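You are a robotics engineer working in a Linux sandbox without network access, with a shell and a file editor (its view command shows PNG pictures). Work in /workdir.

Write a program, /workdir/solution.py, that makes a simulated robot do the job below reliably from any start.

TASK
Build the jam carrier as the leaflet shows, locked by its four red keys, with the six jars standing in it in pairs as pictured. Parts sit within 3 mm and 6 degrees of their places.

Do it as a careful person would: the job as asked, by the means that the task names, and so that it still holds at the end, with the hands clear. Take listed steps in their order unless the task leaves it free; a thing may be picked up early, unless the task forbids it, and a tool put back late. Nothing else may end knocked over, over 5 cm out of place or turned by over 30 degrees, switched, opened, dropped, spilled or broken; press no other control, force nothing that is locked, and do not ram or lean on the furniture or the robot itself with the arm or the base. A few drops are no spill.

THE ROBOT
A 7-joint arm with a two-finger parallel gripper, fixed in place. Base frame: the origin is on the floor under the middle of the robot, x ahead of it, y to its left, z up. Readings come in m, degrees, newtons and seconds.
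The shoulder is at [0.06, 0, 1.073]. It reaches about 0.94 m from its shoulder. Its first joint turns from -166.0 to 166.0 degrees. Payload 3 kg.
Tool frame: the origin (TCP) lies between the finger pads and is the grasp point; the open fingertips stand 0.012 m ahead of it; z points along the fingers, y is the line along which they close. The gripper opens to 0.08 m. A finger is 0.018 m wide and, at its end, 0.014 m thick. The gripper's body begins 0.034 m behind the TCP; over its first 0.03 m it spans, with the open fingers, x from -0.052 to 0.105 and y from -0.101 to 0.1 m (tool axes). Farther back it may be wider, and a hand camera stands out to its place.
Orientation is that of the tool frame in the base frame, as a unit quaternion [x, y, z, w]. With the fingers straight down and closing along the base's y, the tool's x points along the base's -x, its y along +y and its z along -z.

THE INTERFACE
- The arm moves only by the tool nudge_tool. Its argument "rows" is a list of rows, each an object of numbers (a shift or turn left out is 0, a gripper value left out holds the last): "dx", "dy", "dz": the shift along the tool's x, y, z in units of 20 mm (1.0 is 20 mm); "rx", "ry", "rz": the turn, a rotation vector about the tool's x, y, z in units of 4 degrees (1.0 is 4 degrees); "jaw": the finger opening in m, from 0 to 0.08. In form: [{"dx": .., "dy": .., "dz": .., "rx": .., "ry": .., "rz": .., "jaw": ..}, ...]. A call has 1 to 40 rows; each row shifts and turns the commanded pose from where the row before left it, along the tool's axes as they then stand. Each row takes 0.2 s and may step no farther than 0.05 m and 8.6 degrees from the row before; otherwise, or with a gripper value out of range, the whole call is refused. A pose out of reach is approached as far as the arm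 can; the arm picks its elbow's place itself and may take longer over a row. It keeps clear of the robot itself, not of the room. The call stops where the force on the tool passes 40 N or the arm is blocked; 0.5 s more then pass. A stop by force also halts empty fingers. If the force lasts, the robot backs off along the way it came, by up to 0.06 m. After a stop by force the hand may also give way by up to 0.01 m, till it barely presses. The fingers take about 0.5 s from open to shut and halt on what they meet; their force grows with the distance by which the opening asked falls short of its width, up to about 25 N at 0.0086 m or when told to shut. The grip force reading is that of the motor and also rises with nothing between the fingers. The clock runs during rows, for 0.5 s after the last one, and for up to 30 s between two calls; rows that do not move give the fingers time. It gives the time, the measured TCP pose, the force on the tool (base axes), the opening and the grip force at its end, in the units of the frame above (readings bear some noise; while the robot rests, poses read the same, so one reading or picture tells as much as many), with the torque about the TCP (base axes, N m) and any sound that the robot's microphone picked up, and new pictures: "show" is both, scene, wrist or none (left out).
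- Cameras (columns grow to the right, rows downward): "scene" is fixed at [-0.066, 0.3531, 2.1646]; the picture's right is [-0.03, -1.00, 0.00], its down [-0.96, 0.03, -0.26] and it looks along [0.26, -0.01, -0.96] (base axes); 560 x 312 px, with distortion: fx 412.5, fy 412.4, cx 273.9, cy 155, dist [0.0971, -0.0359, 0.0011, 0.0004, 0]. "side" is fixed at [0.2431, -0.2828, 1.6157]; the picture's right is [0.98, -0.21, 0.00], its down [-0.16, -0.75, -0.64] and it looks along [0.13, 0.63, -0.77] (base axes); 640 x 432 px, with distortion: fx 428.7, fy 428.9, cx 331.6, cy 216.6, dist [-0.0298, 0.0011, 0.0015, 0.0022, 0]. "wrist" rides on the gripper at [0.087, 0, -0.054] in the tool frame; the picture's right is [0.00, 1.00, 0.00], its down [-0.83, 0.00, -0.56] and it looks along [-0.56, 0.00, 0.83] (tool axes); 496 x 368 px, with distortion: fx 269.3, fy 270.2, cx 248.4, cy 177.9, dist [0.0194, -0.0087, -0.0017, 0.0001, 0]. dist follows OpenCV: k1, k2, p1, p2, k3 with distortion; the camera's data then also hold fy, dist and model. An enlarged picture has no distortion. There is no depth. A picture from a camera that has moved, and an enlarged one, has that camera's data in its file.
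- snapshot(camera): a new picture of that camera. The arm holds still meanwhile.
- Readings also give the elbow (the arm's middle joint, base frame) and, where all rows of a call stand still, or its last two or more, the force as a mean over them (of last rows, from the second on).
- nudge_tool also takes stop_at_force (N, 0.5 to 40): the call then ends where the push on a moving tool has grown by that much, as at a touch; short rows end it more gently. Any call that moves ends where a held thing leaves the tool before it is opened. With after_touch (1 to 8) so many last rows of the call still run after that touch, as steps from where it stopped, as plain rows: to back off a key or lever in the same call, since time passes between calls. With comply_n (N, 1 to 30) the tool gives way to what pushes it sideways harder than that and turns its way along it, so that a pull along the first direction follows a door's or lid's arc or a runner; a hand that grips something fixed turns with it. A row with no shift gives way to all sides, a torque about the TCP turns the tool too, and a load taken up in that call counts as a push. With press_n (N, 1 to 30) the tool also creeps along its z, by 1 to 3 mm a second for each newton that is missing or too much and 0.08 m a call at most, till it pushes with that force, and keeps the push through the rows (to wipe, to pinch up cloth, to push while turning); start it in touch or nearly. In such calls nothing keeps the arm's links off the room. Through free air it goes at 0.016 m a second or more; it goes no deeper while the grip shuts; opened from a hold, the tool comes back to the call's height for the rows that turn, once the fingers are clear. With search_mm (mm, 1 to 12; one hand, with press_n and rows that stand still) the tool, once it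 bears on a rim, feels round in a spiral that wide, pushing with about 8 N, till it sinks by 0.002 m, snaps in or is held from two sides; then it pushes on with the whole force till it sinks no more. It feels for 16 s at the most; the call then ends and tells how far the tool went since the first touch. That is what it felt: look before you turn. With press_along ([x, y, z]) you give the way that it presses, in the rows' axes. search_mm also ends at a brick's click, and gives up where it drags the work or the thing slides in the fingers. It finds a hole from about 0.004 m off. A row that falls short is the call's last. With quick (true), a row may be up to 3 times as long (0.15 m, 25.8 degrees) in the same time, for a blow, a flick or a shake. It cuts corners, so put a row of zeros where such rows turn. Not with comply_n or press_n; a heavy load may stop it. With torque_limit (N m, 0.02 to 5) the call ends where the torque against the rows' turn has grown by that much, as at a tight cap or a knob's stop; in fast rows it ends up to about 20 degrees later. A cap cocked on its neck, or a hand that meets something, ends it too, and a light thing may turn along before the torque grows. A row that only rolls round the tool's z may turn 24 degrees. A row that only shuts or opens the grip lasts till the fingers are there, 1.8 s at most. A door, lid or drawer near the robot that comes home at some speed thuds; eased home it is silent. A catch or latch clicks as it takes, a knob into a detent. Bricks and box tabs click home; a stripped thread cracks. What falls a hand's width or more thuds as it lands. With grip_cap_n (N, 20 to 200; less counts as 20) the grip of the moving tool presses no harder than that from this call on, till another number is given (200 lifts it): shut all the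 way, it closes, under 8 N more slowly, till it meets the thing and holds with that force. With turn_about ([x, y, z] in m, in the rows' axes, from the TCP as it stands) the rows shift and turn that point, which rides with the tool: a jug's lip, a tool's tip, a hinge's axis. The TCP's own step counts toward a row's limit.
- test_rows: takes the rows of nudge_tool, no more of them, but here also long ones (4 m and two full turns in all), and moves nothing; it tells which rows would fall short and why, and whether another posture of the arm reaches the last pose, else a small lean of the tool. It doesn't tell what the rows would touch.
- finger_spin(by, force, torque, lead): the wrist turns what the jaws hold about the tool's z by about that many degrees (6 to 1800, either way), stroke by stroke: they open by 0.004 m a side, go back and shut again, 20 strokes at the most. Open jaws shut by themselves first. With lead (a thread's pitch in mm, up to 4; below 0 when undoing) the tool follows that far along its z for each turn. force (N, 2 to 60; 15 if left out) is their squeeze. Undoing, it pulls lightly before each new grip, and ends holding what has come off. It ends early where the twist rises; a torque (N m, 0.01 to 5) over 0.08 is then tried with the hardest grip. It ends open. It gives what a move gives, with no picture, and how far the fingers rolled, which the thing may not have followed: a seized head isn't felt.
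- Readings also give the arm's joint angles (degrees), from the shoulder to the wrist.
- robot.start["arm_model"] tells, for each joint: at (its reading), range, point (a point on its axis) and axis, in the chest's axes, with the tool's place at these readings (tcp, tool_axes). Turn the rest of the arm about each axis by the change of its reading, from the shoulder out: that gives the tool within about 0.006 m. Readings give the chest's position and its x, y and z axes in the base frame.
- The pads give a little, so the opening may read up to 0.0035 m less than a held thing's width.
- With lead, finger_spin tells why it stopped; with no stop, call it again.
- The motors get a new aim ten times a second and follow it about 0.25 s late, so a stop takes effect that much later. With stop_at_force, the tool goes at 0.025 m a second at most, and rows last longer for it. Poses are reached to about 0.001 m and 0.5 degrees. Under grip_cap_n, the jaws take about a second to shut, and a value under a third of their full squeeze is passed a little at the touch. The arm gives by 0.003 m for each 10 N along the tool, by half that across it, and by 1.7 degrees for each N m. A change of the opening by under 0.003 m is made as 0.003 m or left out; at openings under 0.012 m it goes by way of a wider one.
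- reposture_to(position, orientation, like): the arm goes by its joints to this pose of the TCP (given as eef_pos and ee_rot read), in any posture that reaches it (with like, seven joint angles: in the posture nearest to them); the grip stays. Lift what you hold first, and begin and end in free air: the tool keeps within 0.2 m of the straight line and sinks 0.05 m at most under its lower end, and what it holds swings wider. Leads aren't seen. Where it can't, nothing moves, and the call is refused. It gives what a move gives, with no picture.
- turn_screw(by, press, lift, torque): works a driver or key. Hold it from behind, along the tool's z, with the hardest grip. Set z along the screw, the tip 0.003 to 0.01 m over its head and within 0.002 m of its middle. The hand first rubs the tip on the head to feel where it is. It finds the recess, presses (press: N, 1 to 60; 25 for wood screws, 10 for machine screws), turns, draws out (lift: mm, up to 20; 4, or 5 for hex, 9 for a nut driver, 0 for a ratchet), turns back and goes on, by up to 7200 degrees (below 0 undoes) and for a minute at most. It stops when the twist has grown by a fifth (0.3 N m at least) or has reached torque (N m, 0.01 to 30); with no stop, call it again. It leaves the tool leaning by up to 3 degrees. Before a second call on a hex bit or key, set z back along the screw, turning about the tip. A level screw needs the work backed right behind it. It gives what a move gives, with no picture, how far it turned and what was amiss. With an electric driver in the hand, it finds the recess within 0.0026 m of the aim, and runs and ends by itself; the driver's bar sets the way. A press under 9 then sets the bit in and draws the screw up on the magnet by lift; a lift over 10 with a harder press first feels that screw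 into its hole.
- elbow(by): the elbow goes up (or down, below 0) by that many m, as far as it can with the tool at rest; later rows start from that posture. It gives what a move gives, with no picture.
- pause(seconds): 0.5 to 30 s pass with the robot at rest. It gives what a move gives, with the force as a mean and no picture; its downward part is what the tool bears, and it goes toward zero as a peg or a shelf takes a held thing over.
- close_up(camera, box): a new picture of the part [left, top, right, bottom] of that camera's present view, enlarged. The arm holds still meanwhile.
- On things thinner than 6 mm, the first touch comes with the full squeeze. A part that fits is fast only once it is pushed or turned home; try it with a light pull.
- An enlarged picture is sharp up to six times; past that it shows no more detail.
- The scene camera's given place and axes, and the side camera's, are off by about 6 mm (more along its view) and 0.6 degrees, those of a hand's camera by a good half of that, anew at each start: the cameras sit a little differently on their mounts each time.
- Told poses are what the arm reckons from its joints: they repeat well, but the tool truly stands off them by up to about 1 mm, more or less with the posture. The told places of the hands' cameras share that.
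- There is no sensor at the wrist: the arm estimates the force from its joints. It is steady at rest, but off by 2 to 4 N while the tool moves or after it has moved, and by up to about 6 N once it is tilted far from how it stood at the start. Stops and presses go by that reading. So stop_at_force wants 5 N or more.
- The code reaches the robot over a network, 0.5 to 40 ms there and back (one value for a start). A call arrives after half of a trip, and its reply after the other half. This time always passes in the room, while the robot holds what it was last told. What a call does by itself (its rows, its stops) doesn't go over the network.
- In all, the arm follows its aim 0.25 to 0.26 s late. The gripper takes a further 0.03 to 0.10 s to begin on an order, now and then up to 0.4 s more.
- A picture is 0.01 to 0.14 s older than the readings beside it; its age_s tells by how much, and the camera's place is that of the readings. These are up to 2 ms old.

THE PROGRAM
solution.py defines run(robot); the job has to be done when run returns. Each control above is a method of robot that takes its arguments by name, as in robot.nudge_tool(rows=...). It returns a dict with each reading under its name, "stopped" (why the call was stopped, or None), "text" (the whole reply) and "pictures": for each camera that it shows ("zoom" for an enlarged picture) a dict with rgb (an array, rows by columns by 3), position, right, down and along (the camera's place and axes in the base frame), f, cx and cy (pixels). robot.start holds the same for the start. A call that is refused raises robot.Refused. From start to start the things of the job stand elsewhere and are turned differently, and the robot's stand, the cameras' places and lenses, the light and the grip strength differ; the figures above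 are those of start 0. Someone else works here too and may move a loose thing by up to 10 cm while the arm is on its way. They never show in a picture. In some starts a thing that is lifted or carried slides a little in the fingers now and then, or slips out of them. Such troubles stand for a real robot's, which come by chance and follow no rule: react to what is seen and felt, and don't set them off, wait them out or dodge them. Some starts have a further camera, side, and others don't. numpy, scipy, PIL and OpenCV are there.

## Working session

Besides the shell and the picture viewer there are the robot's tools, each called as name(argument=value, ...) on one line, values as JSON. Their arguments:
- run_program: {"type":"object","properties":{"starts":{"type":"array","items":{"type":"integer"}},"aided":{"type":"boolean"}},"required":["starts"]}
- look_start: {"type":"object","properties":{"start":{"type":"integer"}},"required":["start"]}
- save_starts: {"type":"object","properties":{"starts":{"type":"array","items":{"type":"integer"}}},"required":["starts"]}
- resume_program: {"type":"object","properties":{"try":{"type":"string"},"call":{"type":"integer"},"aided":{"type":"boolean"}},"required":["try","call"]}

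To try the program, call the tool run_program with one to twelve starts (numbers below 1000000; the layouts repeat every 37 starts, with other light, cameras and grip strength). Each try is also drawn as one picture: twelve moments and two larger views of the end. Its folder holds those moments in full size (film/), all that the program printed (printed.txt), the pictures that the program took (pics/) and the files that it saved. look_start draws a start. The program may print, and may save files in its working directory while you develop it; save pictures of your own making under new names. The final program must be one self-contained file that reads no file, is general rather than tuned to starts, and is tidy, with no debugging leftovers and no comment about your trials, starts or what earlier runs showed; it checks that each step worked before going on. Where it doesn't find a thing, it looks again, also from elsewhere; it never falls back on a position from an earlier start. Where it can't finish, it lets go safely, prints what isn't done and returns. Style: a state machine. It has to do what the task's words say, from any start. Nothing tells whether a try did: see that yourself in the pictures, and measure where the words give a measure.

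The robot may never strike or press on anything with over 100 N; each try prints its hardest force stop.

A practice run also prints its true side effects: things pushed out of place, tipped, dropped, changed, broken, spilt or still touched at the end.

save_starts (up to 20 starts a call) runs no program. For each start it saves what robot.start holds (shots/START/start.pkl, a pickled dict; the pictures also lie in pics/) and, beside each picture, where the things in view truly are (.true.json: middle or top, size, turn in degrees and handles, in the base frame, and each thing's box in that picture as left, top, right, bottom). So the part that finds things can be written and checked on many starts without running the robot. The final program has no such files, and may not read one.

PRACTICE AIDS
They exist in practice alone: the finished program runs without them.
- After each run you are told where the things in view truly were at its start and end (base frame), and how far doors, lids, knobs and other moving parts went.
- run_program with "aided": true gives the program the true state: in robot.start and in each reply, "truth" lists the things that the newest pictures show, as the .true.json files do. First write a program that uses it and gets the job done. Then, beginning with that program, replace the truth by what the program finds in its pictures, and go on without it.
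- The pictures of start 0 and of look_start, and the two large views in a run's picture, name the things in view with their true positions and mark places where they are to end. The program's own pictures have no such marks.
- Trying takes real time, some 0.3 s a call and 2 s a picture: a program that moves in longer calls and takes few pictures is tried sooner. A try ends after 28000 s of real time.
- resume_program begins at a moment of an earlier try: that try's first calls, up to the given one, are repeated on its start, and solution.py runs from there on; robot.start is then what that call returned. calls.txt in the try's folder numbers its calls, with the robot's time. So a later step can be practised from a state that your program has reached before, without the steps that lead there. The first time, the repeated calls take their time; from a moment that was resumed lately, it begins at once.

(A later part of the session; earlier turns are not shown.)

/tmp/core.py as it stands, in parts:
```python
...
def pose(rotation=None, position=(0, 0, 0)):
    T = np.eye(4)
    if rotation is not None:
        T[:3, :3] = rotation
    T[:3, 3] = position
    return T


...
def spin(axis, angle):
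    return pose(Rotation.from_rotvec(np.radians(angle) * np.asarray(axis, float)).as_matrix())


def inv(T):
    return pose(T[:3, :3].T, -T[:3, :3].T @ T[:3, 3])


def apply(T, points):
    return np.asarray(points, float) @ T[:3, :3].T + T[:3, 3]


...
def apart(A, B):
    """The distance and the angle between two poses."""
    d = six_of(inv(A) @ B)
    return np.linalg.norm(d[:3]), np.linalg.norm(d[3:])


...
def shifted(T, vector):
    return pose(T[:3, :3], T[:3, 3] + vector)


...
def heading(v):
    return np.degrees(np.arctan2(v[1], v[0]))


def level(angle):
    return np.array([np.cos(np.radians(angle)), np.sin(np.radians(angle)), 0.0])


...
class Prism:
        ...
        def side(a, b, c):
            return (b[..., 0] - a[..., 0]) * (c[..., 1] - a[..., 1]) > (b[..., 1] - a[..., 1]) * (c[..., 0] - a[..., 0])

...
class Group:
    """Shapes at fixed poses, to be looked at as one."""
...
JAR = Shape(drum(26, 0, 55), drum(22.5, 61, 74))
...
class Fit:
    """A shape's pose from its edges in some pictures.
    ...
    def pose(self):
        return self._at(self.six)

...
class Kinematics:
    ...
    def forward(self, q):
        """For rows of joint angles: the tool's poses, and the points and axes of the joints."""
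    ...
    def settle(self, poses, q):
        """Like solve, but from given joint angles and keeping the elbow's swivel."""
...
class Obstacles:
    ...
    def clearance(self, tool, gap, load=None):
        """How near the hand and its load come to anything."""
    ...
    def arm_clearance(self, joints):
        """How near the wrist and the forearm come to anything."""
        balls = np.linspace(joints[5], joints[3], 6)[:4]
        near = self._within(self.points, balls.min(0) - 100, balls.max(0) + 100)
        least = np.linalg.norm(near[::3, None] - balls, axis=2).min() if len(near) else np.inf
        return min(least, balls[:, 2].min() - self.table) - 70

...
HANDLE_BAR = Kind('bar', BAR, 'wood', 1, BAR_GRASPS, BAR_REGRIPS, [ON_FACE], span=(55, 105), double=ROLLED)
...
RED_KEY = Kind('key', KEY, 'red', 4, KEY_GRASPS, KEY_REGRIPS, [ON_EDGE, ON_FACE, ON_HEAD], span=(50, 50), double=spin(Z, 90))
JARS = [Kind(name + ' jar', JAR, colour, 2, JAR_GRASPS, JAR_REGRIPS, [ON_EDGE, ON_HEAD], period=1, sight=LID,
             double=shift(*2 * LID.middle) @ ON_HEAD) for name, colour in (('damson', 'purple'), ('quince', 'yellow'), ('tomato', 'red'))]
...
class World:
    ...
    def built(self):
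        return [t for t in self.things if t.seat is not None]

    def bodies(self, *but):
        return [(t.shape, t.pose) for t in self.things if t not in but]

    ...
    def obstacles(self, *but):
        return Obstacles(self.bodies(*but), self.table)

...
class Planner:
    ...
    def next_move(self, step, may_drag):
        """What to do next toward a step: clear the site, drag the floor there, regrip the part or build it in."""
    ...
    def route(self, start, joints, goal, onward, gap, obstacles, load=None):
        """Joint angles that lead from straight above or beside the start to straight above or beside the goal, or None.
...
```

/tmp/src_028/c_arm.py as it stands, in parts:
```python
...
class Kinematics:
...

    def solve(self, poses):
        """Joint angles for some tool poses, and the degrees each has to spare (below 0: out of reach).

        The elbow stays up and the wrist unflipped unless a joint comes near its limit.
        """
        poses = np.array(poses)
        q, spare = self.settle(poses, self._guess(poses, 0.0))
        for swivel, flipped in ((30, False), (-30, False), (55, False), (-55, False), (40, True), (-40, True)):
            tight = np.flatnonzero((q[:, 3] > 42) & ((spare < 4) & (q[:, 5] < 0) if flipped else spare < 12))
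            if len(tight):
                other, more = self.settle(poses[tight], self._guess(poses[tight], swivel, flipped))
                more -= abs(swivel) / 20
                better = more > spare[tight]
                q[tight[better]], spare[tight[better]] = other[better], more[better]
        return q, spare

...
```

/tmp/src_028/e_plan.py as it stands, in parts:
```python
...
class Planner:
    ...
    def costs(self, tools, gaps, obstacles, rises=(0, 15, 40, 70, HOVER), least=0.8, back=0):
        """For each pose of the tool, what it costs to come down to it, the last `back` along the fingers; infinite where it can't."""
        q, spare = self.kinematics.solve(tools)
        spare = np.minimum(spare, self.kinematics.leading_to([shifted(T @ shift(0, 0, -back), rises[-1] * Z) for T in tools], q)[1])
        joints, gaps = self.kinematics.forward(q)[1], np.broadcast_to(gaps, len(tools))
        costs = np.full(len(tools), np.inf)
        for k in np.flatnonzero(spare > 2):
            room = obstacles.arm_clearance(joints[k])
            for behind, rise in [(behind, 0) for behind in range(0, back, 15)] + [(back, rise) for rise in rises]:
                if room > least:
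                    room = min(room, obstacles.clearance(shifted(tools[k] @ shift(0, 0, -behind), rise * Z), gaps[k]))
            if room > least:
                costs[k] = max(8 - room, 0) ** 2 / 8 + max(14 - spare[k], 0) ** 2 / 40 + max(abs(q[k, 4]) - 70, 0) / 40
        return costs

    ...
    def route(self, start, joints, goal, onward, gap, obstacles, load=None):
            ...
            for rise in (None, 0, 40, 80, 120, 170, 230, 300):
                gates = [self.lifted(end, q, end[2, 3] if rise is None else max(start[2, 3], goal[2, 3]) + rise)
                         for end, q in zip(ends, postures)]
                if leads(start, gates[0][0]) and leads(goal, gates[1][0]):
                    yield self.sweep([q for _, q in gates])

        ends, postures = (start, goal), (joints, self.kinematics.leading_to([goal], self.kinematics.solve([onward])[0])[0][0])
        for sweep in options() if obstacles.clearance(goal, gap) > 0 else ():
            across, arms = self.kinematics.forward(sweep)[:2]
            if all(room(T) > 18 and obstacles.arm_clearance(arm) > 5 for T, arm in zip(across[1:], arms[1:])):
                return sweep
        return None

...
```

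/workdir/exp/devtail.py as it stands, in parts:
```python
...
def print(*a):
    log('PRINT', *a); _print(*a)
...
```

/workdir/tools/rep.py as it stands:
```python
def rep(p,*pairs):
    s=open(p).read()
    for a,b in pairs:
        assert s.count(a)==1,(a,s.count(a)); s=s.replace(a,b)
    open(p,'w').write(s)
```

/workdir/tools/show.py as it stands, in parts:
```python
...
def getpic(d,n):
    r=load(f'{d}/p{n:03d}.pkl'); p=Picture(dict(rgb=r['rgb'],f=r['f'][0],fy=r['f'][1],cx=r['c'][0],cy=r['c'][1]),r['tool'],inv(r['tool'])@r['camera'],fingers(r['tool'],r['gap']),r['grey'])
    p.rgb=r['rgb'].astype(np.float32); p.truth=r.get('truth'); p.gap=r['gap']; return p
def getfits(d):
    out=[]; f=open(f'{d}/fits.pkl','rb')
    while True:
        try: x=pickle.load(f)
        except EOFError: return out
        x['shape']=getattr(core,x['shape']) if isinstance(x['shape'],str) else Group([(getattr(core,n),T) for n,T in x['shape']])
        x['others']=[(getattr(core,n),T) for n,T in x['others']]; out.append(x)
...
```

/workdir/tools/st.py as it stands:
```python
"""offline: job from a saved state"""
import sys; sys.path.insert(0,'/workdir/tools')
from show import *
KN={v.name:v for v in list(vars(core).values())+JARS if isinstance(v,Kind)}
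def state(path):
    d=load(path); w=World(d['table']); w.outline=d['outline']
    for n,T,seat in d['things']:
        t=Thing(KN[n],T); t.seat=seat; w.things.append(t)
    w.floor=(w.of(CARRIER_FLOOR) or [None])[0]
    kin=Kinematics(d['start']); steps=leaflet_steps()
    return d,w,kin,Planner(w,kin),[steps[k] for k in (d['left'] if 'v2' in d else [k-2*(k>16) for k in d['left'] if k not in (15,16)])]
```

View /workdir/pics/m.png

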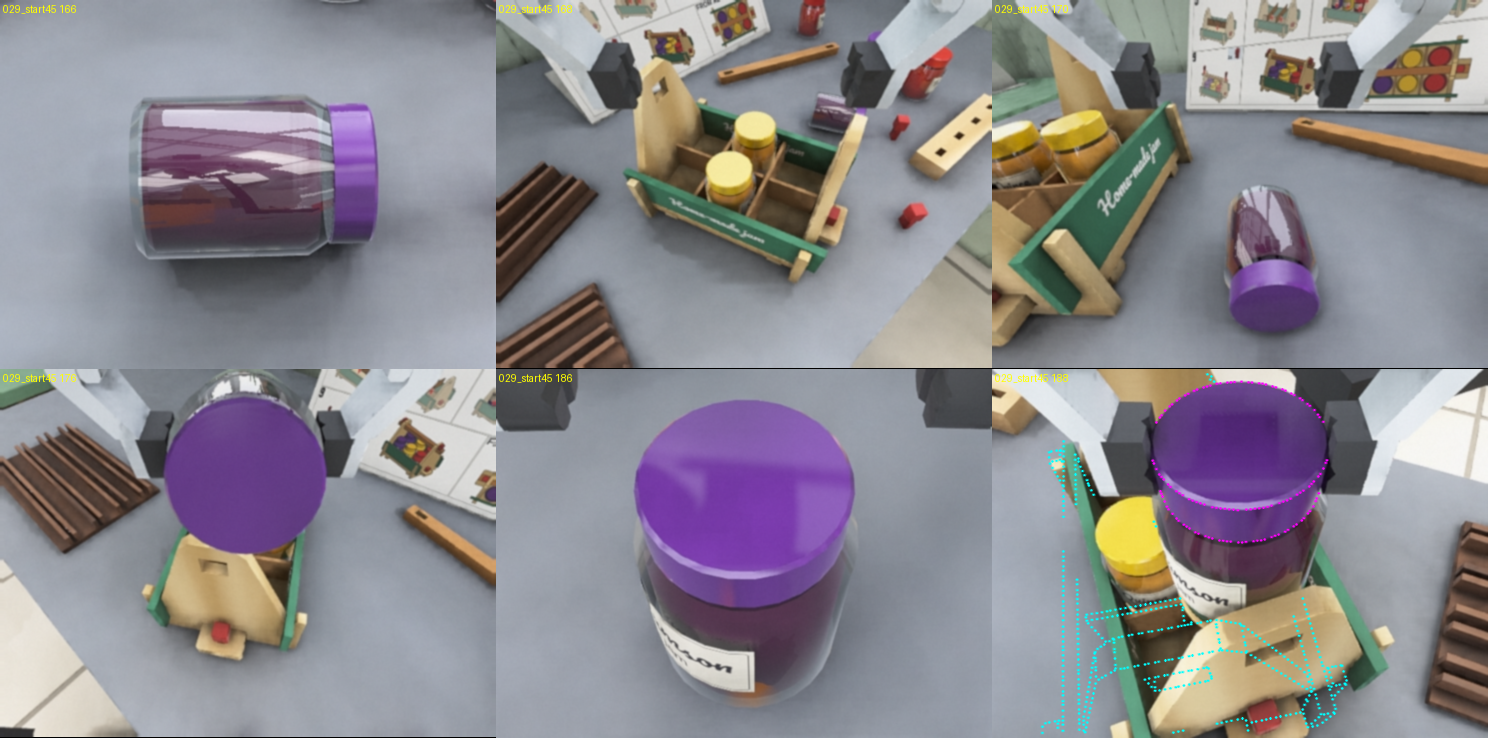

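```bash
cd /workdir && cat > /tmp/f1.py <<'E'
import sys; sys.path.insert(0,'/workdir/tools')
from st import *
np.set_printoptions(precision=1,suppress=True,linewidth=200)
d,w,kin,P,steps=state('runs/029_start45/state_0537.pkl')
print('points',kin.points-kin.shoulder,'\naxes',kin.axes, kin.at)
for q in ([54,77,-28,46,-18,114,-45],[52,80,-23,40,-22,116,-44],[55,71,-23,56,-30,106,-48]):
    T,pts,ax=kin.forward(np.array([q],float)); pts,ax=pts[0],ax[0]
    o=pts[5]; z=ax[4]*np.sign(ax[4]@(pts[5]-pts[3])); y=ax[5]; x=np.cross(y,z)
    print('q',q,'wrist',o,'elbow',pts[3],'tool',T[0][:3,3],'arm clearance',w.obstacles().arm_clearance(pts))
    for t in w.things:
        c=apply(t.pose,t.shape.cloud); loc=(c-o)@np.c_[x,y,z]
        s=np.clip(loc[:,2],-400,0); dist=np.linalg.norm(loc-np.c_[0*s,0*s,s],axis=1); k=dist.argmin()
        if dist[k]<170: print('   ',t.kind.name,round(dist[k]),loc[k])
E
OMP_NUM_THREADS=1 python /tmp/f1.py; grep -l "forearm\|wrist on\|upper arm\|elbow on" runs/0*/log.txt; grep -ho "blocked ([^)]*)" runs/0*/log.txt | sort | uniq -c
```

```text
points [[  0.    0.    0. ]
 [  0.    0.    0. ]
 [-94.5 -37.2 299.2]
 [-22.   -8.  325.8]
 [298.5 120.4 138.7]
 [298.5 120.4 138.7]
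 [380.3 153.1  31.7]] 
axes [[ 0.   0.   1. ]
 [-0.4  0.9  0. ]
 [-0.3 -0.1  0.9]
 [-0.4  0.9 -0. ]
 [ 0.7  0.3 -0.7]
 [-0.4  0.9  0. ]
 [ 0.   0.  -1. ]] [ 21.5 -18.7   0.4 149.3   0.2  49.4  21.8]
q [54, 77, -28, 46, -18, 114, -45] wrist [577.6 471.3 958.1] elbow [ 282.1  239.6 1073.1] tool [605.8 289.  829.3] arm clearance 35.09895969807185
    side 159 [ 82.7 133.5  22.9]
    end 112 [ 21.9 109.9 -58.7]
q [52, 80, -23, 40, -22, 116, -44] wrist [570.4 484.1 946.9] elbow [ 285.3  235.8 1053.1] tool [603.2 303.6 816.7] arm clearance 19.375425326782192
    side 147 [ 87.7 116.6  15.9]
    end 166 [ 144.2   81.4 -205.3]
    end 98 [ 20.8  95.4 -61. ]
    quince jar 162 [121.1 107.9 -78.1]
q [55, 71, -23, 56, -30, 106, -48] wrist [559.6 471.5 959.3] elbow [ 272.1  246.5 1104.1] tool [621.6 291.5 839.5] arm clearance 33.09784482827344
    side 154 [ 67.9 129.2  50.2]
    end 105 [ 12.1 104.7 -34.2]
runs/029_start45/log.txt
      6 blocked (forearm on something outside)
```

```bash
cd /workdir && ls runs/029_start45 runs/029_start45/film | grep -v "^p[0-9]\|state_" | head -30
```

```text
runs/029_start45:
calls.txt
film
film.png
fits.pkl
log.txt
pics
printed.txt
recs.pkl
solution.py

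runs/029_start45/film:
00_0s.png
01_22s.png
02_109s.png
03_146s.png
04_182s.png
05_254s.png
06_322s.png
07_447s.png
08_555s.png
09_704s.png
10_983s.png
11_1078s.png
```

```bash
cd /workdir && L=$(grep -n "call 604" runs/029_start45/log.txt | head -1 | cut -d: -f1); sed -n "$((L)),\$p" runs/029_start45/log.txt | grep -v "^fit sight\|^fit measure" | sed 's/ cpu [0-9]* mb [0-9]*//; s/| .*//' | cut -c1-150 | head -24; grep -n "HUNG_SIDES" src/*.py; sed -n '/^class Group/,/^def /p' src/a_geometry.py | head -40; python tools/show.py runs/029_start45 189r 190r 191r 192r 193r 194r c3
```

```text
== stand_jar damson jar call 604 t 914.1 q [-4. 18. 57. 129. -23. 34. -178.]
fit see_held LID [188] six [-0. -0.1 0.1 -0. 0.1 -0.] sup 0.92 n 102
fit see_carrier group [188] six [-1. -2.4 0.5 0. -0.1 1.1] sup 0.19 n 341
TROUBLE the carrier is not where it was call 605 pic 188
== recover damson jar call 605 t 914.1 q [-4. 18. 57. 129. -23. 34. -178.]
move back_off True err [0.4 0.1 0.] ang 0.11 F [0.5 1. -2.] gap 44.6 part-seat [0.3 -0.5 124.9 -0.1 0.3 0.1]
== search damson jar call 607 t 916.6 q [-9. 14. 62. 129. -16. 37. -182.]
FOUND carrier [189, 190, 191] None
FOUND carrier [189, 190, 191, 192, 193, 194, 195, 196] None
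TROUBLE the floor is not to be found call 629 pic 196
== recover damson jar call 629 t 957.9 q [7. -8. -21. 110. -2. 91. 2.]
move back_off True err [-0.4 -0.1 0.1] ang 0.20 F [-0.1 0.2 -2.8] gap 44.6 part-seat [534.4 241.4 353.5 -4.4 5.1 97.8]
== put_away damson jar call 631 t 971.8 q [7. -7. -21. 106. -2. 95. 2.]
== bring damson jar call 631 t 971.8 q [7. -7. -21. 106. -2. 95. 2.]
== set_down damson jar call 632 t 976.7 q [27. 31. 2. 106. -5. 51. -18.]
fit see_held LID [197] six [-0. 0. -0. -0. -0.2 -0.] sup 0.86 n 122
move set_down True err [-0.1 -0.1 1.2] ang 0.13 F [-0.6 -0.6 1.1] gap 44.6
== release damson jar call 635 t 979.9 q [27. 36. 2. 106. -6. 47. -17.]
== verify damson jar call 639 t 983.0 q [27. 26. 3. 105. -5. 57. -18.]
== choose left 6 call 639 t 983.0 q [27. 26. 3. 105. -5. 57. -18.]
== locate damson jar call 639 t 983.0 q [27. 26. 3. 105. -5. 57. -18.]
== grip damson jar call 645 t 988.8 q [30. 33. -2. 107. 3. 48. 6.]
move grip True err [-0.6 -0.3 -0.3] ang 0.38 F [0.5 0.7 0.1] gap 59.4
closed 44.6 F [0.2 -0.2 0.4]
src/a_geometry.py:262:HUNG_SIDES = Shape(box(-113, 113, -68, -60, 24, 70), box(-113, 113, 60, 68, 24, 70))
src/d_world.py:104:LOADED_CARRIER = Kind('carrier', HUNG_SIDES, 'green')
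class Group:
    """Shapes at fixed poses, to be looked at as one."""
    pitch = 1.0

    def __init__(self, bodies):
        self.bodies = bodies
        self.corners = np.vstack([apply(T, shape.corners) for shape, T in bodies])
        self.middle = (self.corners.min(0) + self.corners.max(0)) / 2
        self.radius = np.linalg.norm(np.ptp(self.corners, axis=0)) / 2
        self.rim = np.vstack([np.c_[apply(T, shape.rim[:, :3]), shape.rim[:, 3:12] @ np.kron(np.eye(3), T[:3, :3].T),
                                    shape.rim[:, 12:]] for shape, T in bodies])

    def hides(self, points, eye):
        return hidden_by(self.bodies, points, eye)


def hidden_by(bodies, points, eye):
```

View /workdir/pics/m.png

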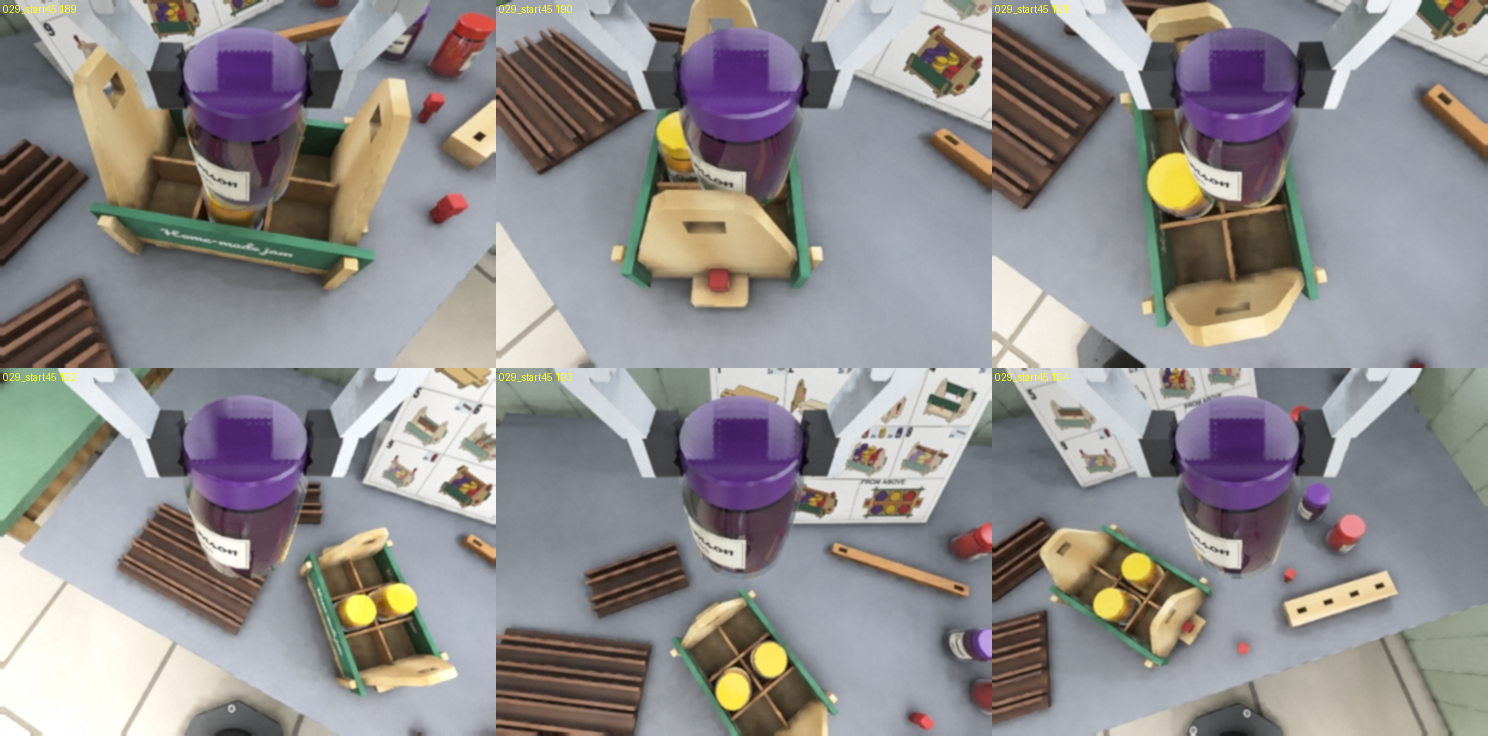

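```bash
cd /workdir && cat > /tmp/c1.py <<'E'
import sys; sys.path.insert(0,'/workdir/tools')
from st import *
np.set_printoptions(precision=1,suppress=True,linewidth=200)
def run(dirn,stf,pics,heldpic):
    d,w,kin,P,steps=state(f'{dirn}/{stf}')
    F=getfits(dirn); pictures=[getpic(dirn,n) for n in pics]
    if heldpic:
        f=[x for x in F if x['who']=='see_held' and x['pics']==[heldpic]][-1]; held=inv(getpic(dirn,heldpic).tool)@f['pose']
        for p in pictures: p.in_front.append((JAR,p.tool@held))
    parts=[t for t in w.built() if t.kind not in [*JARS,HANDLE_BAR,RED_KEY]]
    G=Group([(t.shape,t.seat) for t in parts]); others=w.bodies(*w.built())
    def fit(guess,s): return Fit(G,guess,pictures,(s,s,0.7,0.1,0.1,s/2),guess,others)
    t=time.time(); f=fit(w.floor.pose,30); print(dirn,'first',f.six,round(f.support,2),'%.1fs'%(time.time()-t))
    f=fit(f.pose,5); true=f.pose; print('second',f.six,round(f.support,2))
    rng=np.random.default_rng(0)
    for s in (30,50):
      out=[]
      for far in (20,40,60,80,100):
        for k in range(3):
            g=shifted(true,far*level(rng.uniform(0,360)))@spin(Z,rng.uniform(-20,20))
            f=fit(g,s); f2=fit(f.pose,8); out.append('%d:%.0f/%.2f'%(far,apart(f2.pose,true)[0],f2.support))
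      print(s,' '.join(out))
run('runs/029_start45','state_0592.pkl',[189,190,191],188)
run('runs/029_start38','state_0669.pkl',[209,210,211],208)
E
OMP_NUM_THREADS=1 python /tmp/c1.py
```

```text
runs/029_start45 first [  3.4 -18.6  -0.2   0.2   0.2  10.8] 0.49 0.4s
second [-0.1  0.   0.1  0.1  0.   0. ] 0.49
30 20:0/0.49 20:0/0.49 20:0/0.49 40:0/0.49 40:0/0.49 40:1/0.49 60:3/0.47 60:3/0.47 60:3/0.48 80:3/0.47 80:0/0.49 80:0/0.50 100:0/0.49 100:0/0.49 100:0/0.49
50 20:0/0.49 20:0/0.49 20:0/0.49 40:0/0.49 40:0/0.49 40:0/0.49 60:0/0.49 60:0/0.49 60:0/0.49 80:0/0.49 80:4/0.47 80:0/0.49 100:3/0.47 100:0/0.49 100:1/0.49
runs/029_start38 first [-36.2   3.8  -0.3  -0.2   0.2   7.2] 0.53 0.4s
second [-0.9  0.1 -0.7 -0.1  0.3  0.1] 0.56
30 20:1/0.60 20:1/0.60 20:1/0.60 40:1/0.61 40:1/0.60 40:1/0.60 60:1/0.60 60:1/0.60 60:1/0.60 80:1/0.60 80:1/0.60 80:1/0.61 100:1/0.60 100:1/0.60 100:1/0.60
50 20:1/0.60 20:1/0.60 20:1/0.61 40:1/0.60 40:1/0.61 40:1/0.61 60:1/0.60 60:1/0.60 60:1/0.60 80:1/0.60 80:1/0.61 80:1/0.60 100:1/0.60 100:1/0.61 100:1/0.60
```

```bash
cd /workdir && ls runs/029_start38/film; sed -n 676,694p runs/029_start38/calls.txt | cut -c1-260; cat > /tmp/c2.py <<'E'
import sys; sys.path.insert(0,'/workdir/tools')
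from st import *
np.set_printoptions(precision=1,suppress=True,linewidth=200)
d,w,kin,P,steps=state('runs/029_start38/state_0669.pkl')
print('floor',w.floor.pose[:3,3],heading(w.floor.pose[:3,0]),'shoulder',kin.shoulder)
for t in w.things:
    if t.seat is None: print(t.kind.name,t.middle)
E
python /tmp/c2.py
```

```text
00_0s.png
01_87s.png
02_130s.png
03_187s.png
04_265s.png
05_365s.png
06_501s.png
07_699s.png
08_962s.png
09_1127s.png
10_1319s.png
11_1519s.png
676 1011.2 s nudge_tool
677 1012.6 s nudge_tool
678 1014.9 s nudge_tool
679 1015.0 s close_up
680 1016.5 s reposture_to
681 1017.4 s reposture_to
682 1018.9 s reposture_to
683 1020.1 s reposture_to
684 1021.0 s reposture_to
685 1022.3 s reposture_to
686 1023.5 s reposture_to
687 1024.5 s reposture_to
688 1025.4 s reposture_to
689 1027.5 s reposture_to
690 1028.5 s reposture_to
691 1029.6 s nudge_tool
692 1029.6 s snapshot
693 1031.7 s nudge_tool
694 1032.4 s nudge_tool
floor [440.7 419.7 740. ] -37.58924496464486 shoulder [  60.1   -0.1 1073. ]
rack of the sides [116.3 674.6 751.5]
rack of the ends [345.3 694.6 754.2]
tomato jar [810.5 212.6 765.9]
key block [552.7 157.1 751.8]
bar [652.3 521.8 748.1]
leaflet [743.  690.4 872.1]
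key [504.1 214.2 762.9]
key [601.3 100.  762.7]
```

```bash
cd /workdir && cat > /tmp/c3.py <<'E'
import sys; sys.path.insert(0,'/workdir/tools')
from st import *
np.set_printoptions(precision=1,suppress=True,linewidth=200)
D='runs/029_start38'
d,w,kin,P,steps=state(D+'/state_0669.pkl')
m=P.next_move(steps[0],False); print(m.method,m.hold.cost,m.width)
p=getpic(D,207); f=[x for x in getfits(D) if x['who']=='see_held' and x['pics']==[207]][-1]; held=inv(p.tool)@f['pose']
goal=getpic(D,208).tool; q0=np.array([34,61,-8,73,-69,56,-54.]); q0=kin.settle([p.tool],[q0])[0][0]
ob=w.obstacles(m.thing)
r=P.route(p.tool,q0,goal,shifted(goal,-100*Z),45,ob,(JAR,held))
T,pts,ax=kin.forward(r)
for k in range(0,len(r),2):
    bul=pts[k,5]+60*ax[k,5]; 
    print(r[k].round(),T[k,:3,3].round(),'hand %.0f arm %.0f bulge %.0f'%(ob.clearance(T[k],45,(JAR,held)),ob.arm_clearance(pts[k]),np.linalg.norm(ob.points-bul,axis=1).min()-70))
print(len(r))
E
OMP_NUM_THREADS=1 python /tmp/c3.py
```

```text
stand_jar 8.075054291861129 45
[ 33.  61.  -8.  73. -69.  57. -54.] [787. 240. 797.] hand 30 arm 56 bulge 20
[ 36.  62. -10.  73. -65.  57. -48.] [780. 249. 793.] hand 25 arm 46 bulge 7
[ 37.  65. -12.  68. -61.  58. -44.] [789. 258. 796.] hand 25 arm 43 bulge 6
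[ 39.  65. -14.  67. -57.  59. -38.] [785. 266. 800.] hand 25 arm 39 bulge -3
[ 41.  64. -15.  68. -54.  59. -32.] [776. 275. 804.] hand 25 arm 36 bulge -14
[ 44.  63. -17.  69. -51.  60. -25.] [766. 283. 811.] hand 25 arm 35 bulge -23
[ 46.  63. -19.  70. -48.  61. -19.] [757. 291. 817.] hand 25 arm 32 bulge -27
[ 48.  62. -21.  71. -45.  61. -12.] [748. 299. 822.] hand 25 arm 31 bulge -27
[ 51.  61. -23.  72. -42.  62.  -6.] [738. 307. 830.] hand 30 arm 34 bulge -20
[ 53.  59. -25.  74. -40.  63.  -0.] [729. 315. 847.] hand 30 arm 46 bulge -4
[ 55.  58. -26.  75. -37.  63.   6.] [719. 323. 856.] hand 30 arm 198 bulge 8
[ 57.  57. -28.  76. -34.  64.  12.] [709. 331. 864.] hand 30 arm 207 bulge 19
[ 60.  57. -30.  76. -31.  64.  18.] [699. 338. 867.] hand 30 arm 212 bulge 29
[ 62.  55. -32.  77. -28.  66.  24.] [689. 346. 882.] hand 30 arm 228 bulge 48
[ 64.  53. -33.  78. -26.  67.  29.] [679. 354. 906.] hand 30 arm 253 bulge 75
[ 66.  51. -35.  79. -24.  69.  35.] [669. 362. 924.] hand 30 arm 273 bulge 98
[ 69.  51. -37.  79. -21.  69.  41.] [658. 370. 932.] hand 30 arm 283 bulge 113
[ 71.  50. -38.  80. -18.  70.  48.] [647. 378. 938.] hand 30 arm 291 bulge 119
[ 73.  50. -40.  81. -15.  70.  54.] [636. 386. 937.] hand 30 arm 293 bulge 117
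[ 75.  50. -42.  81. -13.  71.  60.] [625. 394. 945.] hand 30 arm 304 bulge 124
[ 77.  47. -44.  81. -11.  74.  66.] [614. 402. 977.] hand 30 arm 338 bulge 153
[ 79.  46. -45.  81.  -9.  75.  72.] [602. 411. 991.] hand 30 arm 355 bulge 168
[ 81.  46. -47.  82.  -6.  75.  78.] [591. 419. 988.] hand 30 arm 355 bulge 168
[ 83.  46. -49.  82.  -3.  75.  85.] [579. 428. 989.] hand 30 arm 360 bulge 173
[ 86.  46. -51.  83.   0.  76.  91.] [567. 436. 992.] hand 30 arm 366 bulge 180
[ 88.  46. -52.  84.   3.  76.  98.] [554. 445. 994.] hand 30 arm 371 bulge 186
[ 91.  45. -54.  86.   6.  75. 105.] [536. 453. 993.] hand 30 arm 374 bulge 190
[ 94.  47. -55.  90.   9.  71. 108.] [518. 458. 956.] hand 30 arm 339 bulge 155
56
```

```bash
cd /workdir && cp -r src /tmp/src_029 && cat tools/rep.py tools/plantest.py && grep -n "arm_clearance" src/*.py tools/*.py
```

```text
def rep(p,*pairs):
    s=open(p).read()
    for a,b in pairs:
        assert s.count(a)==1,(a,s.count(a)); s=s.replace(a,b)
    open(p,'w').write(s)
import sys; sys.path.insert(0,'/workdir/tools')
from st import *
ims=[]; verbose=len(sys.argv)>2
def world_of(s):
    if s in STARTS: return world7(s),Kinematics(load(f'/workdir/shots/{s}/start.pkl'))
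    d,w,k,P,st=state(sorted(glob.glob(f'runs/*_start{s}/state_00*.pkl'))[-1].rsplit('/',1)[0]+'/'+sorted(os.path.basename(f) for f in glob.glob(sorted(glob.glob(f'runs/*_start{s}/state_00*.pkl'))[-1].rsplit('/',1)[0]+'/state_0*'))[0]); return w,k
for s in eval(sys.argv[1]):
    world,K=world_of(s); P=Planner(world,K); steps=leaflet_steps(); steps[-2:-2]=[THREAD_BAR,PUSH_BAR,CENTRE_BAR]; drag=True; line=f'{s}: '; t0=time.time()
    tool=shift(*world.floor.pose[:3,3]*(0.8,0.8,0)+1100*Z)@spin(Z,heading(world.floor.pose[:3,3]))@DOWN; extra=[]; paths=[]
    for n in range(40):
        if not steps: break
        t=time.time(); m=P.next_move(steps[0],drag)
        if m is not None and m.method in BAR_SHOVES: m.thing.seat=m.seat; m.thing.pose=world.floor.pose@m.seat; steps.pop(0); continue
        if m is None: line+=f' FAIL({steps[0].kind.name})'; break
        th=m.thing; h=m.hold.pose; pick=th.pose@th.kind.turns[m.hold.pick.number]@h; entry=m.entry if m.step is None else world.floor.pose@m.entry; place=entry@h
        H=[entry@a@h for a in m.step.hovers] if m.step else [shifted(place,45*Z)]; hover=H[K.solve(H)[1].argmax()]
        r1=P.route(tool,K.solve([tool])[0][0],shifted(pick,HOVER*Z),pick,m.width+m.hold.room,world.obstacles())
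        t1=time.time(); a=shifted(pick,LIFT*Z)
        r2=[1] if m.method in('drag','push_bar') else P.route(a,K.solve([a])[0][0],hover,place,m.width,world.obstacles(th),(th.shape,inv(h)))
        lean=np.degrees(np.arccos(np.clip(-h[2,2],-1,1)))
        if m.step is None: line+=f' [{m.method} {th.kind.name} {lean:.0f}]'
        elif lean>1 and m.method not in('drop_key','cross_divider') or verbose: line+=f' {th.kind.name}@{lean:.0f}'
        else: line+=' '+th.kind.name[0]
        if r1 is None: line+='!R1'
        if r2 is None: line+='!R2(%.1f)'%world.obstacles(th).clearance(hover,m.width)
        elif len(r2)>1:
            C=np.array([apply(T@inv(h),th.shape.corners) for T in K.forward(r2)[0]]); z=C[:,:,2].min(1)-world.table; paths.append((C.mean(1),z))
            line+='%.0f/%.0f'%(z.mean(),z.max())+'F'*int(abs(r2[-1,4]-r2[0,4])>90)+('(%.1fs)'%(time.time()-t1) if verbose else '')
        if m.method=='drag': world.place_carrier(m.entry); drag=False
        elif m.step is None: th.pose=m.entry; extra.append((th.shape,th.pose))
        else: th.seat=m.seat; th.pose=world.floor.pose@m.seat; steps.pop(0); drag=False
        tool=shifted(th.pose@h,HOVER*Z)
    print(line,'t %.0f'%(time.time()-t0),flush=True)
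    w=world_of(s)[0]; ims.append(plot(w,extra+[(FLOOR,world.floor.pose)],paths))
mont(ims,'/workdir/pics/m.png',4,labels=[str(s) for s in eval(sys.argv[1])])
src/c_arm.py:145:    def arm_clearance(self, joints):
src/e_plan.py:84:            room = obstacles.arm_clearance(joints[k])
src/e_plan.py:435:            if all(room(T) > 18 and obstacles.arm_clearance(arm) > 5 for T, arm in zip(across[1:], arms[1:])):
```

```bash
cd /workdir && python - <<'E'
import sys; sys.path.insert(0,'tools')
from rep import rep
rep('src/c_arm.py',
('''    def solve(self, poses):
        """Joint angles for some tool poses,''','''    def forearm(self, q):
        """For rows of joint angles: the middles of balls that hold the wrist and the forearm, which bulges to one side."""
        _, points, axes = self.forward(q)
        return np.stack([points[:, 5] + share * (points[:, 3] - points[:, 5]) + aside * axes[:, 5]
                         for share, aside in ((0, 0), (0, 58), (0.18, 48), (0.38, 20), (0.6, 0))], 1)

    def solve(self, poses):
        """Joint angles for some tool poses,'''),
('''    def arm_clearance(self, joints):
        """How near the wrist and the forearm come to anything."""
        balls = np.linspace(joints[5], joints[3], 6)[:4]
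''','''    def arm_clearance(self, balls):
        """How near the wrist and the forearm come to anything."""
'''))
rep('src/e_plan.py',
('joints, gaps = self.kinematics.forward(q)[1], np','forearms, gaps = self.kinematics.forearm(q), np'),
('obstacles.arm_clearance(joints[k])','obstacles.arm_clearance(forearms[k])'),
('across, arms = self.kinematics.forward(sweep)[:2]','across, arms = self.kinematics.forward(sweep)[0], self.kinematics.forearm(sweep)'))
E
cat tools/dev.py | head -20; (OMP_NUM_THREADS=1 timeout 560 python tools/plantest.py "[0,1,2,3,4,5,6,7,8,9]" > /tmp/pt1.txt 2>&1 &) ; OMP_NUM_THREADS=1 timeout 560 python tools/plantest.py "[10,11,12,13,14,15,16,17,18,19]" > /tmp/pt2.txt 2>&1; sleep 10; cat /tmp/pt1.txt /tmp/pt2.txt | sed -E 's/[0-9]+\/[0-9]+//g'
```

```text
import glob,pickle,sys,os,time
import numpy as np
_src=''.join(open(f).read() for f in sorted(glob.glob('/workdir/src/*.py')))
import os as _os; _t='/tmp/core_%d.tmp'%_os.getpid(); open(_t,'w').write(_src); _os.replace(_t,'/tmp/core.py')
sys.path.insert(0,'/tmp'); sys.path.insert(0,'/workdir/tools')
from core import *
import core
from mont import mont
np.set_printoptions(precision=2,suppress=True,linewidth=200)
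STARTS=[1,2,3,4,5,6,8,11,13,16,17,19]
def load(p): return pickle.load(open(p,'rb'))
def campose(d):
    return pose(Rotation.from_matrix(np.c_[d['right'],d['down'],d['along']]).as_matrix(),np.array(d['position'])*1000)
def toolpose(d): return pose(d['R'],np.array(d['eef'])*1000)
def overlay(pic,bodies,scale=2,others=(),col=(0,255,255)):
    im=cv2.resize(np.clip(pic.rgb,0,255).astype(np.uint8),None,fx=scale,fy=scale,interpolation=cv2.INTER_CUBIC)
    for shape,T in bodies:
        e=Edges(pic,shape,T,[o for o in others if o[1] is not T],spacing=3.0)
        for p,o in zip(e.pixels,e.outline):
            cv2.circle(im,tuple(((p+0.5)*scale*16-8).astype(int)),10,col if o else (255,0,255),-1,cv2.LINE_AA,4)
0:  [set_down quince jar 0] [drag floor 0] e e k [set_down key 0] k s s l s sF q quince jar@ damson jar@ damson jar@ tomato jar@ tomato jar@ bar@ k k t 40
1:  [set_down damson jar 0] [set_down quince jar 0] [drag floor 0] e e k k s s l sF sF q quince jar@ damson jar@ [set_down damson jar 45] damson jar@ tomato jar@ tomato jar@ bar@ k k t 40
2:  [set_down damson jar 0] [set_down quince jar 0] [drag floor 0] e e [set_down key 90] [set_down key 60]F k k s s l sF sF q quince jar@ damson jar@ damson jar@ tomato jar@ tomato jar@ bar@ k k t 49
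3:  [set_down quince jar 0] [drag floor 0] e e k k s s l s sF q quince jar@ damson jar@ damson jar@ tomato jar@ tomato jar@ bar@ k k t 32
4:  [set_down damson jar 0] [set_down quince jar 0] [set_down damson jar 0] [set_down tomato jar 15] [set_down tomato jar 0] [drag floor 0] e e [set_down key 180] [set_down key 143] [set_down key 38]F k k s s l s sF q quince jar@ damson jar@ damson jar@ tomato jar@ tomato jar@ bar@F k k t 128
5:  [set_down damson jar 0] [drag floor 0] e end@ k k s s l sF s q quince jar@ damson jar@ damson jar@ tomato jar@ tomato jar@ bar@ k key@ t 38
6:  [drag floor 0] e e k k s s l sF sF q quince jar@ damson jar@ damson jar@ tomato jar@ tomato jar@ bar@ key@ k t 33
7:  [set_down damson jar 0] [drag floor 0] e e k k s s l s s q quince jar@ damson jar@ damson jar@ tomato jar@ tomato jar@ bar@ key@ key@ t 33
8:  [set_down bar 18] [drag floor 0] e e kF k s s l s s q quince jar@ damson jar@ damson jar@ tomato jar@ tomato jar@ b k k t 34
9:  [drag floor 0] end@ end@ k k s s l s s q quince jar@ damson jar@ damson jar@ tomato jar@ tomato jar@ bar@ k [set_down key 0] k t 32
10:  [set_down damson jar 0] [set_down quince jar 0] [drag floor 0] e e k [set_down key 0] k s s l s s q quince jar@ damson jar@ damson jar@ tomato jar@ tomato jar@ bar@ k k t 61
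11:  [drag floor 0] e end@ [set_down damson jar 0] kF kF s s l s s q quince jar@ damson jar@ damson jar@ tomato jar@ tomato jar@ bar@ key@ k t 36
12:  [set_down damson jar 0] [set_down quince jar 0] [drag floor 0] e end@ kF k s s l sF s q quince jar@ damson jar@ damson jar@ tomato jar@ tomato jar@ bar@ k k t 39
13:  [set_down damson jar 0] [set_down quince jar 0] [drag floor 0] e end@ [set_down key 20] kF [set_down key 25] kF s s l s sF q quince jar@ damson jar@ damson jar@ tomato jar@ tomato jar@ bar@ key@ k t 54
14:  [set_down quince jar 0] [drag floor 0] e e k [set_down key 0] k s s l s s q quince jar@ damson jar@ damson jar@ tomato jar@ tomato jar@ bar@ k key@F t 41
15:  [set_down quince jar 0] [drag floor 0] e end@F k k s s l s sF q quince jar@ damson jar@ damson jar@ tomato jar@ tomato jar@ bar@ k k t 44
16:  [set_down quince jar 0] [drag floor 0] end@ end@ k [set_down key 0] k s s l s s q quince jar@ damson jar@ damson jar@ tomato jar@ tomato jar@ bar@ k k t 42
17:  [set_down quince jar 0] [drag floor 0] end@ [set_down end 90] e k kF s s l sF s q quince jar@ damson jar@ damson jar@ tomato jar@ tomato jar@ bar@ k k t 44
18:  [set_down quince jar 0] [drag floor 0] e e [set_down key 0] k [set_down key 0] kF s s l sF sF q quince jar@ damson jar@ damson jar@ tomato jar@ tomato jar@ bar@ k [set_down key 0] k t 65
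19:  [set_down quince jar 0] [drag floor 0] e end@F kF k s s l s sF q quince jar@ damson jar@ damson jar@ tomato jar@ tomato jar@ bar@ k k t 33
```

```bash
cd /workdir && sed -i 's/((0, 0), (0, 58), (0.18, 48), (0.38, 20), (0.6, 0))/((0, 0), (0, 0), (0.2, 0), (0.4, 0), (0.6, 0))/' src/c_arm.py && (OMP_NUM_THREADS=1 timeout 560 python tools/plantest.py "[0,1,2,10,11]" > /tmp/pt3.txt 2>&1 &) ; sleep 5; OMP_NUM_THREADS=1 timeout 560 python tools/plantest.py "[13,14,16,17,18]" > /tmp/pt4.txt 2>&1; sleep 10; sed -i 's/((0, 0), (0, 0), (0.2, 0), (0.4, 0), (0.6, 0))/((0, 0), (0, 58), (0.18, 48), (0.38, 20), (0.6, 0))/' src/c_arm.py; cat /tmp/pt3.txt /tmp/pt4.txt | sed -E 's/[0-9]+\/[0-9]+//g; s/q quince.*tomato jar@//'; grep -n "(0, 58)" src/c_arm.py
```

```text
0:  [set_down quince jar 0] [drag floor 0] e e k [set_down key 0] k s s l s sF  bar@ k k t 38
1:  [set_down damson jar 0] [set_down quince jar 0] [drag floor 0] e e k k s s l sF sF  bar@ k k t 44
2:  [set_down damson jar 0] [set_down quince jar 0] [drag floor 0] e e [set_down key 90] [set_down key 60]F k k s s l sF sF  bar@ k k t 49
10:  [set_down damson jar 0] [set_down quince jar 0] [drag floor 0] e e k [set_down key 0] k s s l s s  bar@ k k t 63
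11:  [drag floor 0] e end@ [set_down damson jar 0] kF kF s s l s s  bar@ key@ k t 39
13:  [set_down damson jar 0] [set_down quince jar 0] [drag floor 0] e end@ [set_down key 20] kF [set_down key 25] kF s s l s sF  bar@ key@ k t 46
14:  [set_down quince jar 0] [drag floor 0] e e k [set_down key 0] k s s l s s  bar@ k key@F t 39
16:  [set_down quince jar 0] [drag floor 0] end@ end@ k [set_down key 0] k s s l s s  bar@ k k t 40
17:  [set_down quince jar 0] [drag floor 0] end@ [set_down end 90] e k kF s s l sF s  bar@ k k t 41
18:  [set_down quince jar 0] [drag floor 0] e e [set_down key 0] k [set_down key 0] kF s s l sF sF  bar@ k [set_down key 0] k t 66
42:                         for share, aside in ((0, 0), (0, 58), (0.18, 48), (0.38, 20), (0.6, 0))], 1)
```

```bash
cd /workdir && grep -c "set_down end" runs/028_start17/log.txt; tail -3 runs/028_start17/log.txt | cut -c1-150; L=$(grep -n "TROUBLE" runs/029_start47/log.txt | head -1 | cut -d: -f1); sed -n "$((L-8)),$((L+62))p" runs/029_start47/log.txt | sed 's/ cpu [0-9]* mb [0-9]*//; s/| .*//; s/ q \[.*//' | cut -c1-150
```

```text
1
== give_up quince jar call 758 t 1216.4 cpu 298 mb 299 q [56. 16. -11. 110. 4. 54. -49.]
move back_off True err [0.7 0.3 -0.] ang 0.20 F [-0.4 -0. -1.2] gap 80.1
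PRINT Stopped because the quince jar is not where it was. Not done: quince jar, damson jar, damson jar, tomato jar, tomato jar, key, key, bar
fit sight END [45] six [-0.2 -0.7 1. 0. 0. -0.1] sup 0.94 n 174
fit sight END [45, 46] six [-0. -0. 0. -0. -0.1 -0.] sup 0.93 n 359
== grip end call 130 t 248.2
move grip True err [-0.5 -0.5 -0.3] ang 0.11 F [-0. 0.3 0.6] gap 24.3
closed 10.0 F [-0.5 -0.7 0.7]
== lift end call 132 t 250.7
STOP nudge_tool stopped in row 6: the held thing left the tool; the commanded pose is now the measured one 
move lift False err [-0.8 -0.1 -5.9] ang 0.19 F [0.5 1.1 -0.] gap 0.0 part-seat [149.4 -203.3 38.2 -0. 0.1 57.9]
TROUBLE the end is not in the fingers call 133 pic 46
== recover end call 133 t 252.2
move back_off True err [0. -0. 0.2] ang 0.15 F [0.9 -0.1 0.2] gap 15.0
== search end call 136 t 255.4
fit measure END [47, 48] six [-2.1 0.5 -0.1 0.2 0.3 0.] sup 0.12 n 72
fit measure END [47, 48] six [5.6 -4. 5.1 -0.8 -2.1 0.4] sup 0.17 n 87
fit measure END [47, 48] six [-12.5 -4.6 3.8 0.2 -1.6 1.4] sup 0.35 n 75
FOUND end [47, 48] (array([302.4, 737.2, 827.2]), 'up', array([-0., 0., 1.]))
FOUND end [49, 50] (array([302.1, 737.1, 828.]), 'up', array([0., -0., 1.]))
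fit see_carrier group [51, 52] six [-0.6 0.1 0.6 0.1 -0.2 0.1] sup 0.78 n 562
== choose left 16 call 149 t 295.2
== locate end call 149 t 295.2
fit sight END [54] six [-0.4 -0.6 0.3 0. 0.1 0.1] sup 0.94 n 171
fit sight END [54, 55] six [-0.1 0.1 -0.4 -0.1 -0.1 -0.2] sup 0.84 n 359
== grip end call 155 t 300.9
move grip True err [-0.5 -0.7 0.4] ang 0.08 F [1.4 0.1 0.3] gap 24.0
closed 10.0 F [-1.2 0.2 0.2]
== lift end call 157 t 303.6
move lift True err [-0.1 -0.1 -0.3] ang 0.07 F [0.7 0.7 -0.6] gap 10.0 part-seat [148.4 -202.3 42.5 0.1 0.2 57.9]
== carry end call 158 t 305.5
fit see_held END [56] six [-0.1 -0.1 0.1 0. -0. -0.] sup 0.91 n 176
== bring end call 159 t 305.5
== slide_on end call 162 t 311.0
fit see_held END [57] six [-0. -0. 0.1 0. 0. -0.] sup 0.90 n 176
fit see_carrier group [57] six [0.1 -0.4 -0.5 0. 0. -0.2] sup 0.75 n 261
move go True err [-0.1 -0.6 2.3] ang 0.21 F [2.3 0.4 5.3] gap 10.0 part-seat [47.2 -1. 1.3 -0.2 -0.1 -0.1]
closed 10.0 F [-2. 0.7 1.2]
== slide_home end call 168 t 316.7
fit see_held END [58] six [0.5 -0.3 -1.3 -0.1 -0.2 -0.1] sup 0.92 n 178
fit see_carrier group [58] six [-0.1 -0.5 -0.1 -0. 0. 0.1] sup 0.72 n 214
move slide True err [-0.7 -0.1 0.1] ang 0.14 F [2.7 0.8 1.5] gap 10.0 part-seat [39.5 0.2 0.7 -0.1 -0.2 -0.1]
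move slide True err [-0.6 -0.3 0.1] ang 0.08 F [2.2 1.2 1.2] gap 10.0 part-seat [23.4 -0.3 0.7 -0.1 -0.2 -0.1]
fit see_held END [59] six [-0. 0. -0. -0.3 0.1 0.1] sup 0.91 n 175
fit see_carrier group [59] six [-0.6 0.1 -0.5 0. 0.1 -0.2] sup 0.73 n 209
expect 1.3 of 6.0 [0.7 0.2 1.2 -0. -0.5 0.1]
move slide True err [-0.1 0. 0.1] ang 0.13 F [2.2 0.5 0.7] gap 10.0 part-seat [-3.9 -0.2 1.2 -0.1 -0.6 0.1]
fit see_held END [60] six [-0.1 0. 0. -0.2 -0. 0.1] sup 0.89 n 176
fit see_carrier group [60] six [-3.5 -0.2 -0.3 0. 0. 0.1] sup 0.85 n 244
expect 1.0 of 3.5 [0.2 -0.1 0.9 -0.1 -0.8 -0.1]
== release end call 174 t 321.9
== verify end call 178 t 325.4
fit see_carrier group [62, 63, 61] six [-0. -0.3 -0.1 0. -0. 0.1] sup 0.76 n 401
fit measure END [62, 63] six [0.1 0.9 0.6 -0.2 0. -0.] sup 0.74 n 207
RESULT end True [0.9 -0.1 0.6 0. 0.2 -0.] sup 0.74 n 207
== choose left 15 call 183 t 331.4
== locate key call 183 t 331.4
fit sight KEY [65] six [0.2 -0.8 -0.4 -0.1 -0.1 1.3] sup 0.90 n 162
fit sight KEY [65] six [-0.2 -0.7 -0.2 -0. -0.1 1.5] sup 0.63 n 180
fit sight KEY [65, 66] six [0.1 0.1 -0.1 0.1 -0. -0.3] sup 0.87 n 335
fit sight KEY [65, 66] six [0.3 0.1 -0.3 0.1 -0.1 -0.2] sup 0.56 n 373
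== grip key call 189 t 337.6
move grip True err [-0.1 0.3 0.1] ang 0.37 F [0.7 0.8 -0.] gap 30.0
closed 15.2 F [-0.7 -0.5 0.4]
== lift key call 191 t 340.2
move lift True err [0.3 0.2 -0.2] ang 0.31 F [0.9 1.5 -1.4] gap 15.2 part-seat [-171.5 225.8 30.9 -0.1 -0.2 -85.3]
== carry key call 192 t 342.1
fit see_held KEY [67] six [0.5 0.2 -0.6 -0.2 0.3 0.1] sup 0.89 n 118
== bring key call 193 t 342.1
== drop_key key call 198 t 348.3
fit see_held KEY [68] six [-0.2 0.1 0.2 -0.1 0.1 0.] sup 0.83 n 93
fit see_carrier group [68] six [0.1 0.8 0.6 -0.1 -0.1 0.2] sup 0.86 n 330
fit see_held KEY [69] six [0.1 -0. -0.2 0. 0.2 -0.] sup 0.81 n 114
fit see_carrier group [69] six [0.6 0.1 0.4 0. -0.1 -0.1] sup 0.84 n 259
```

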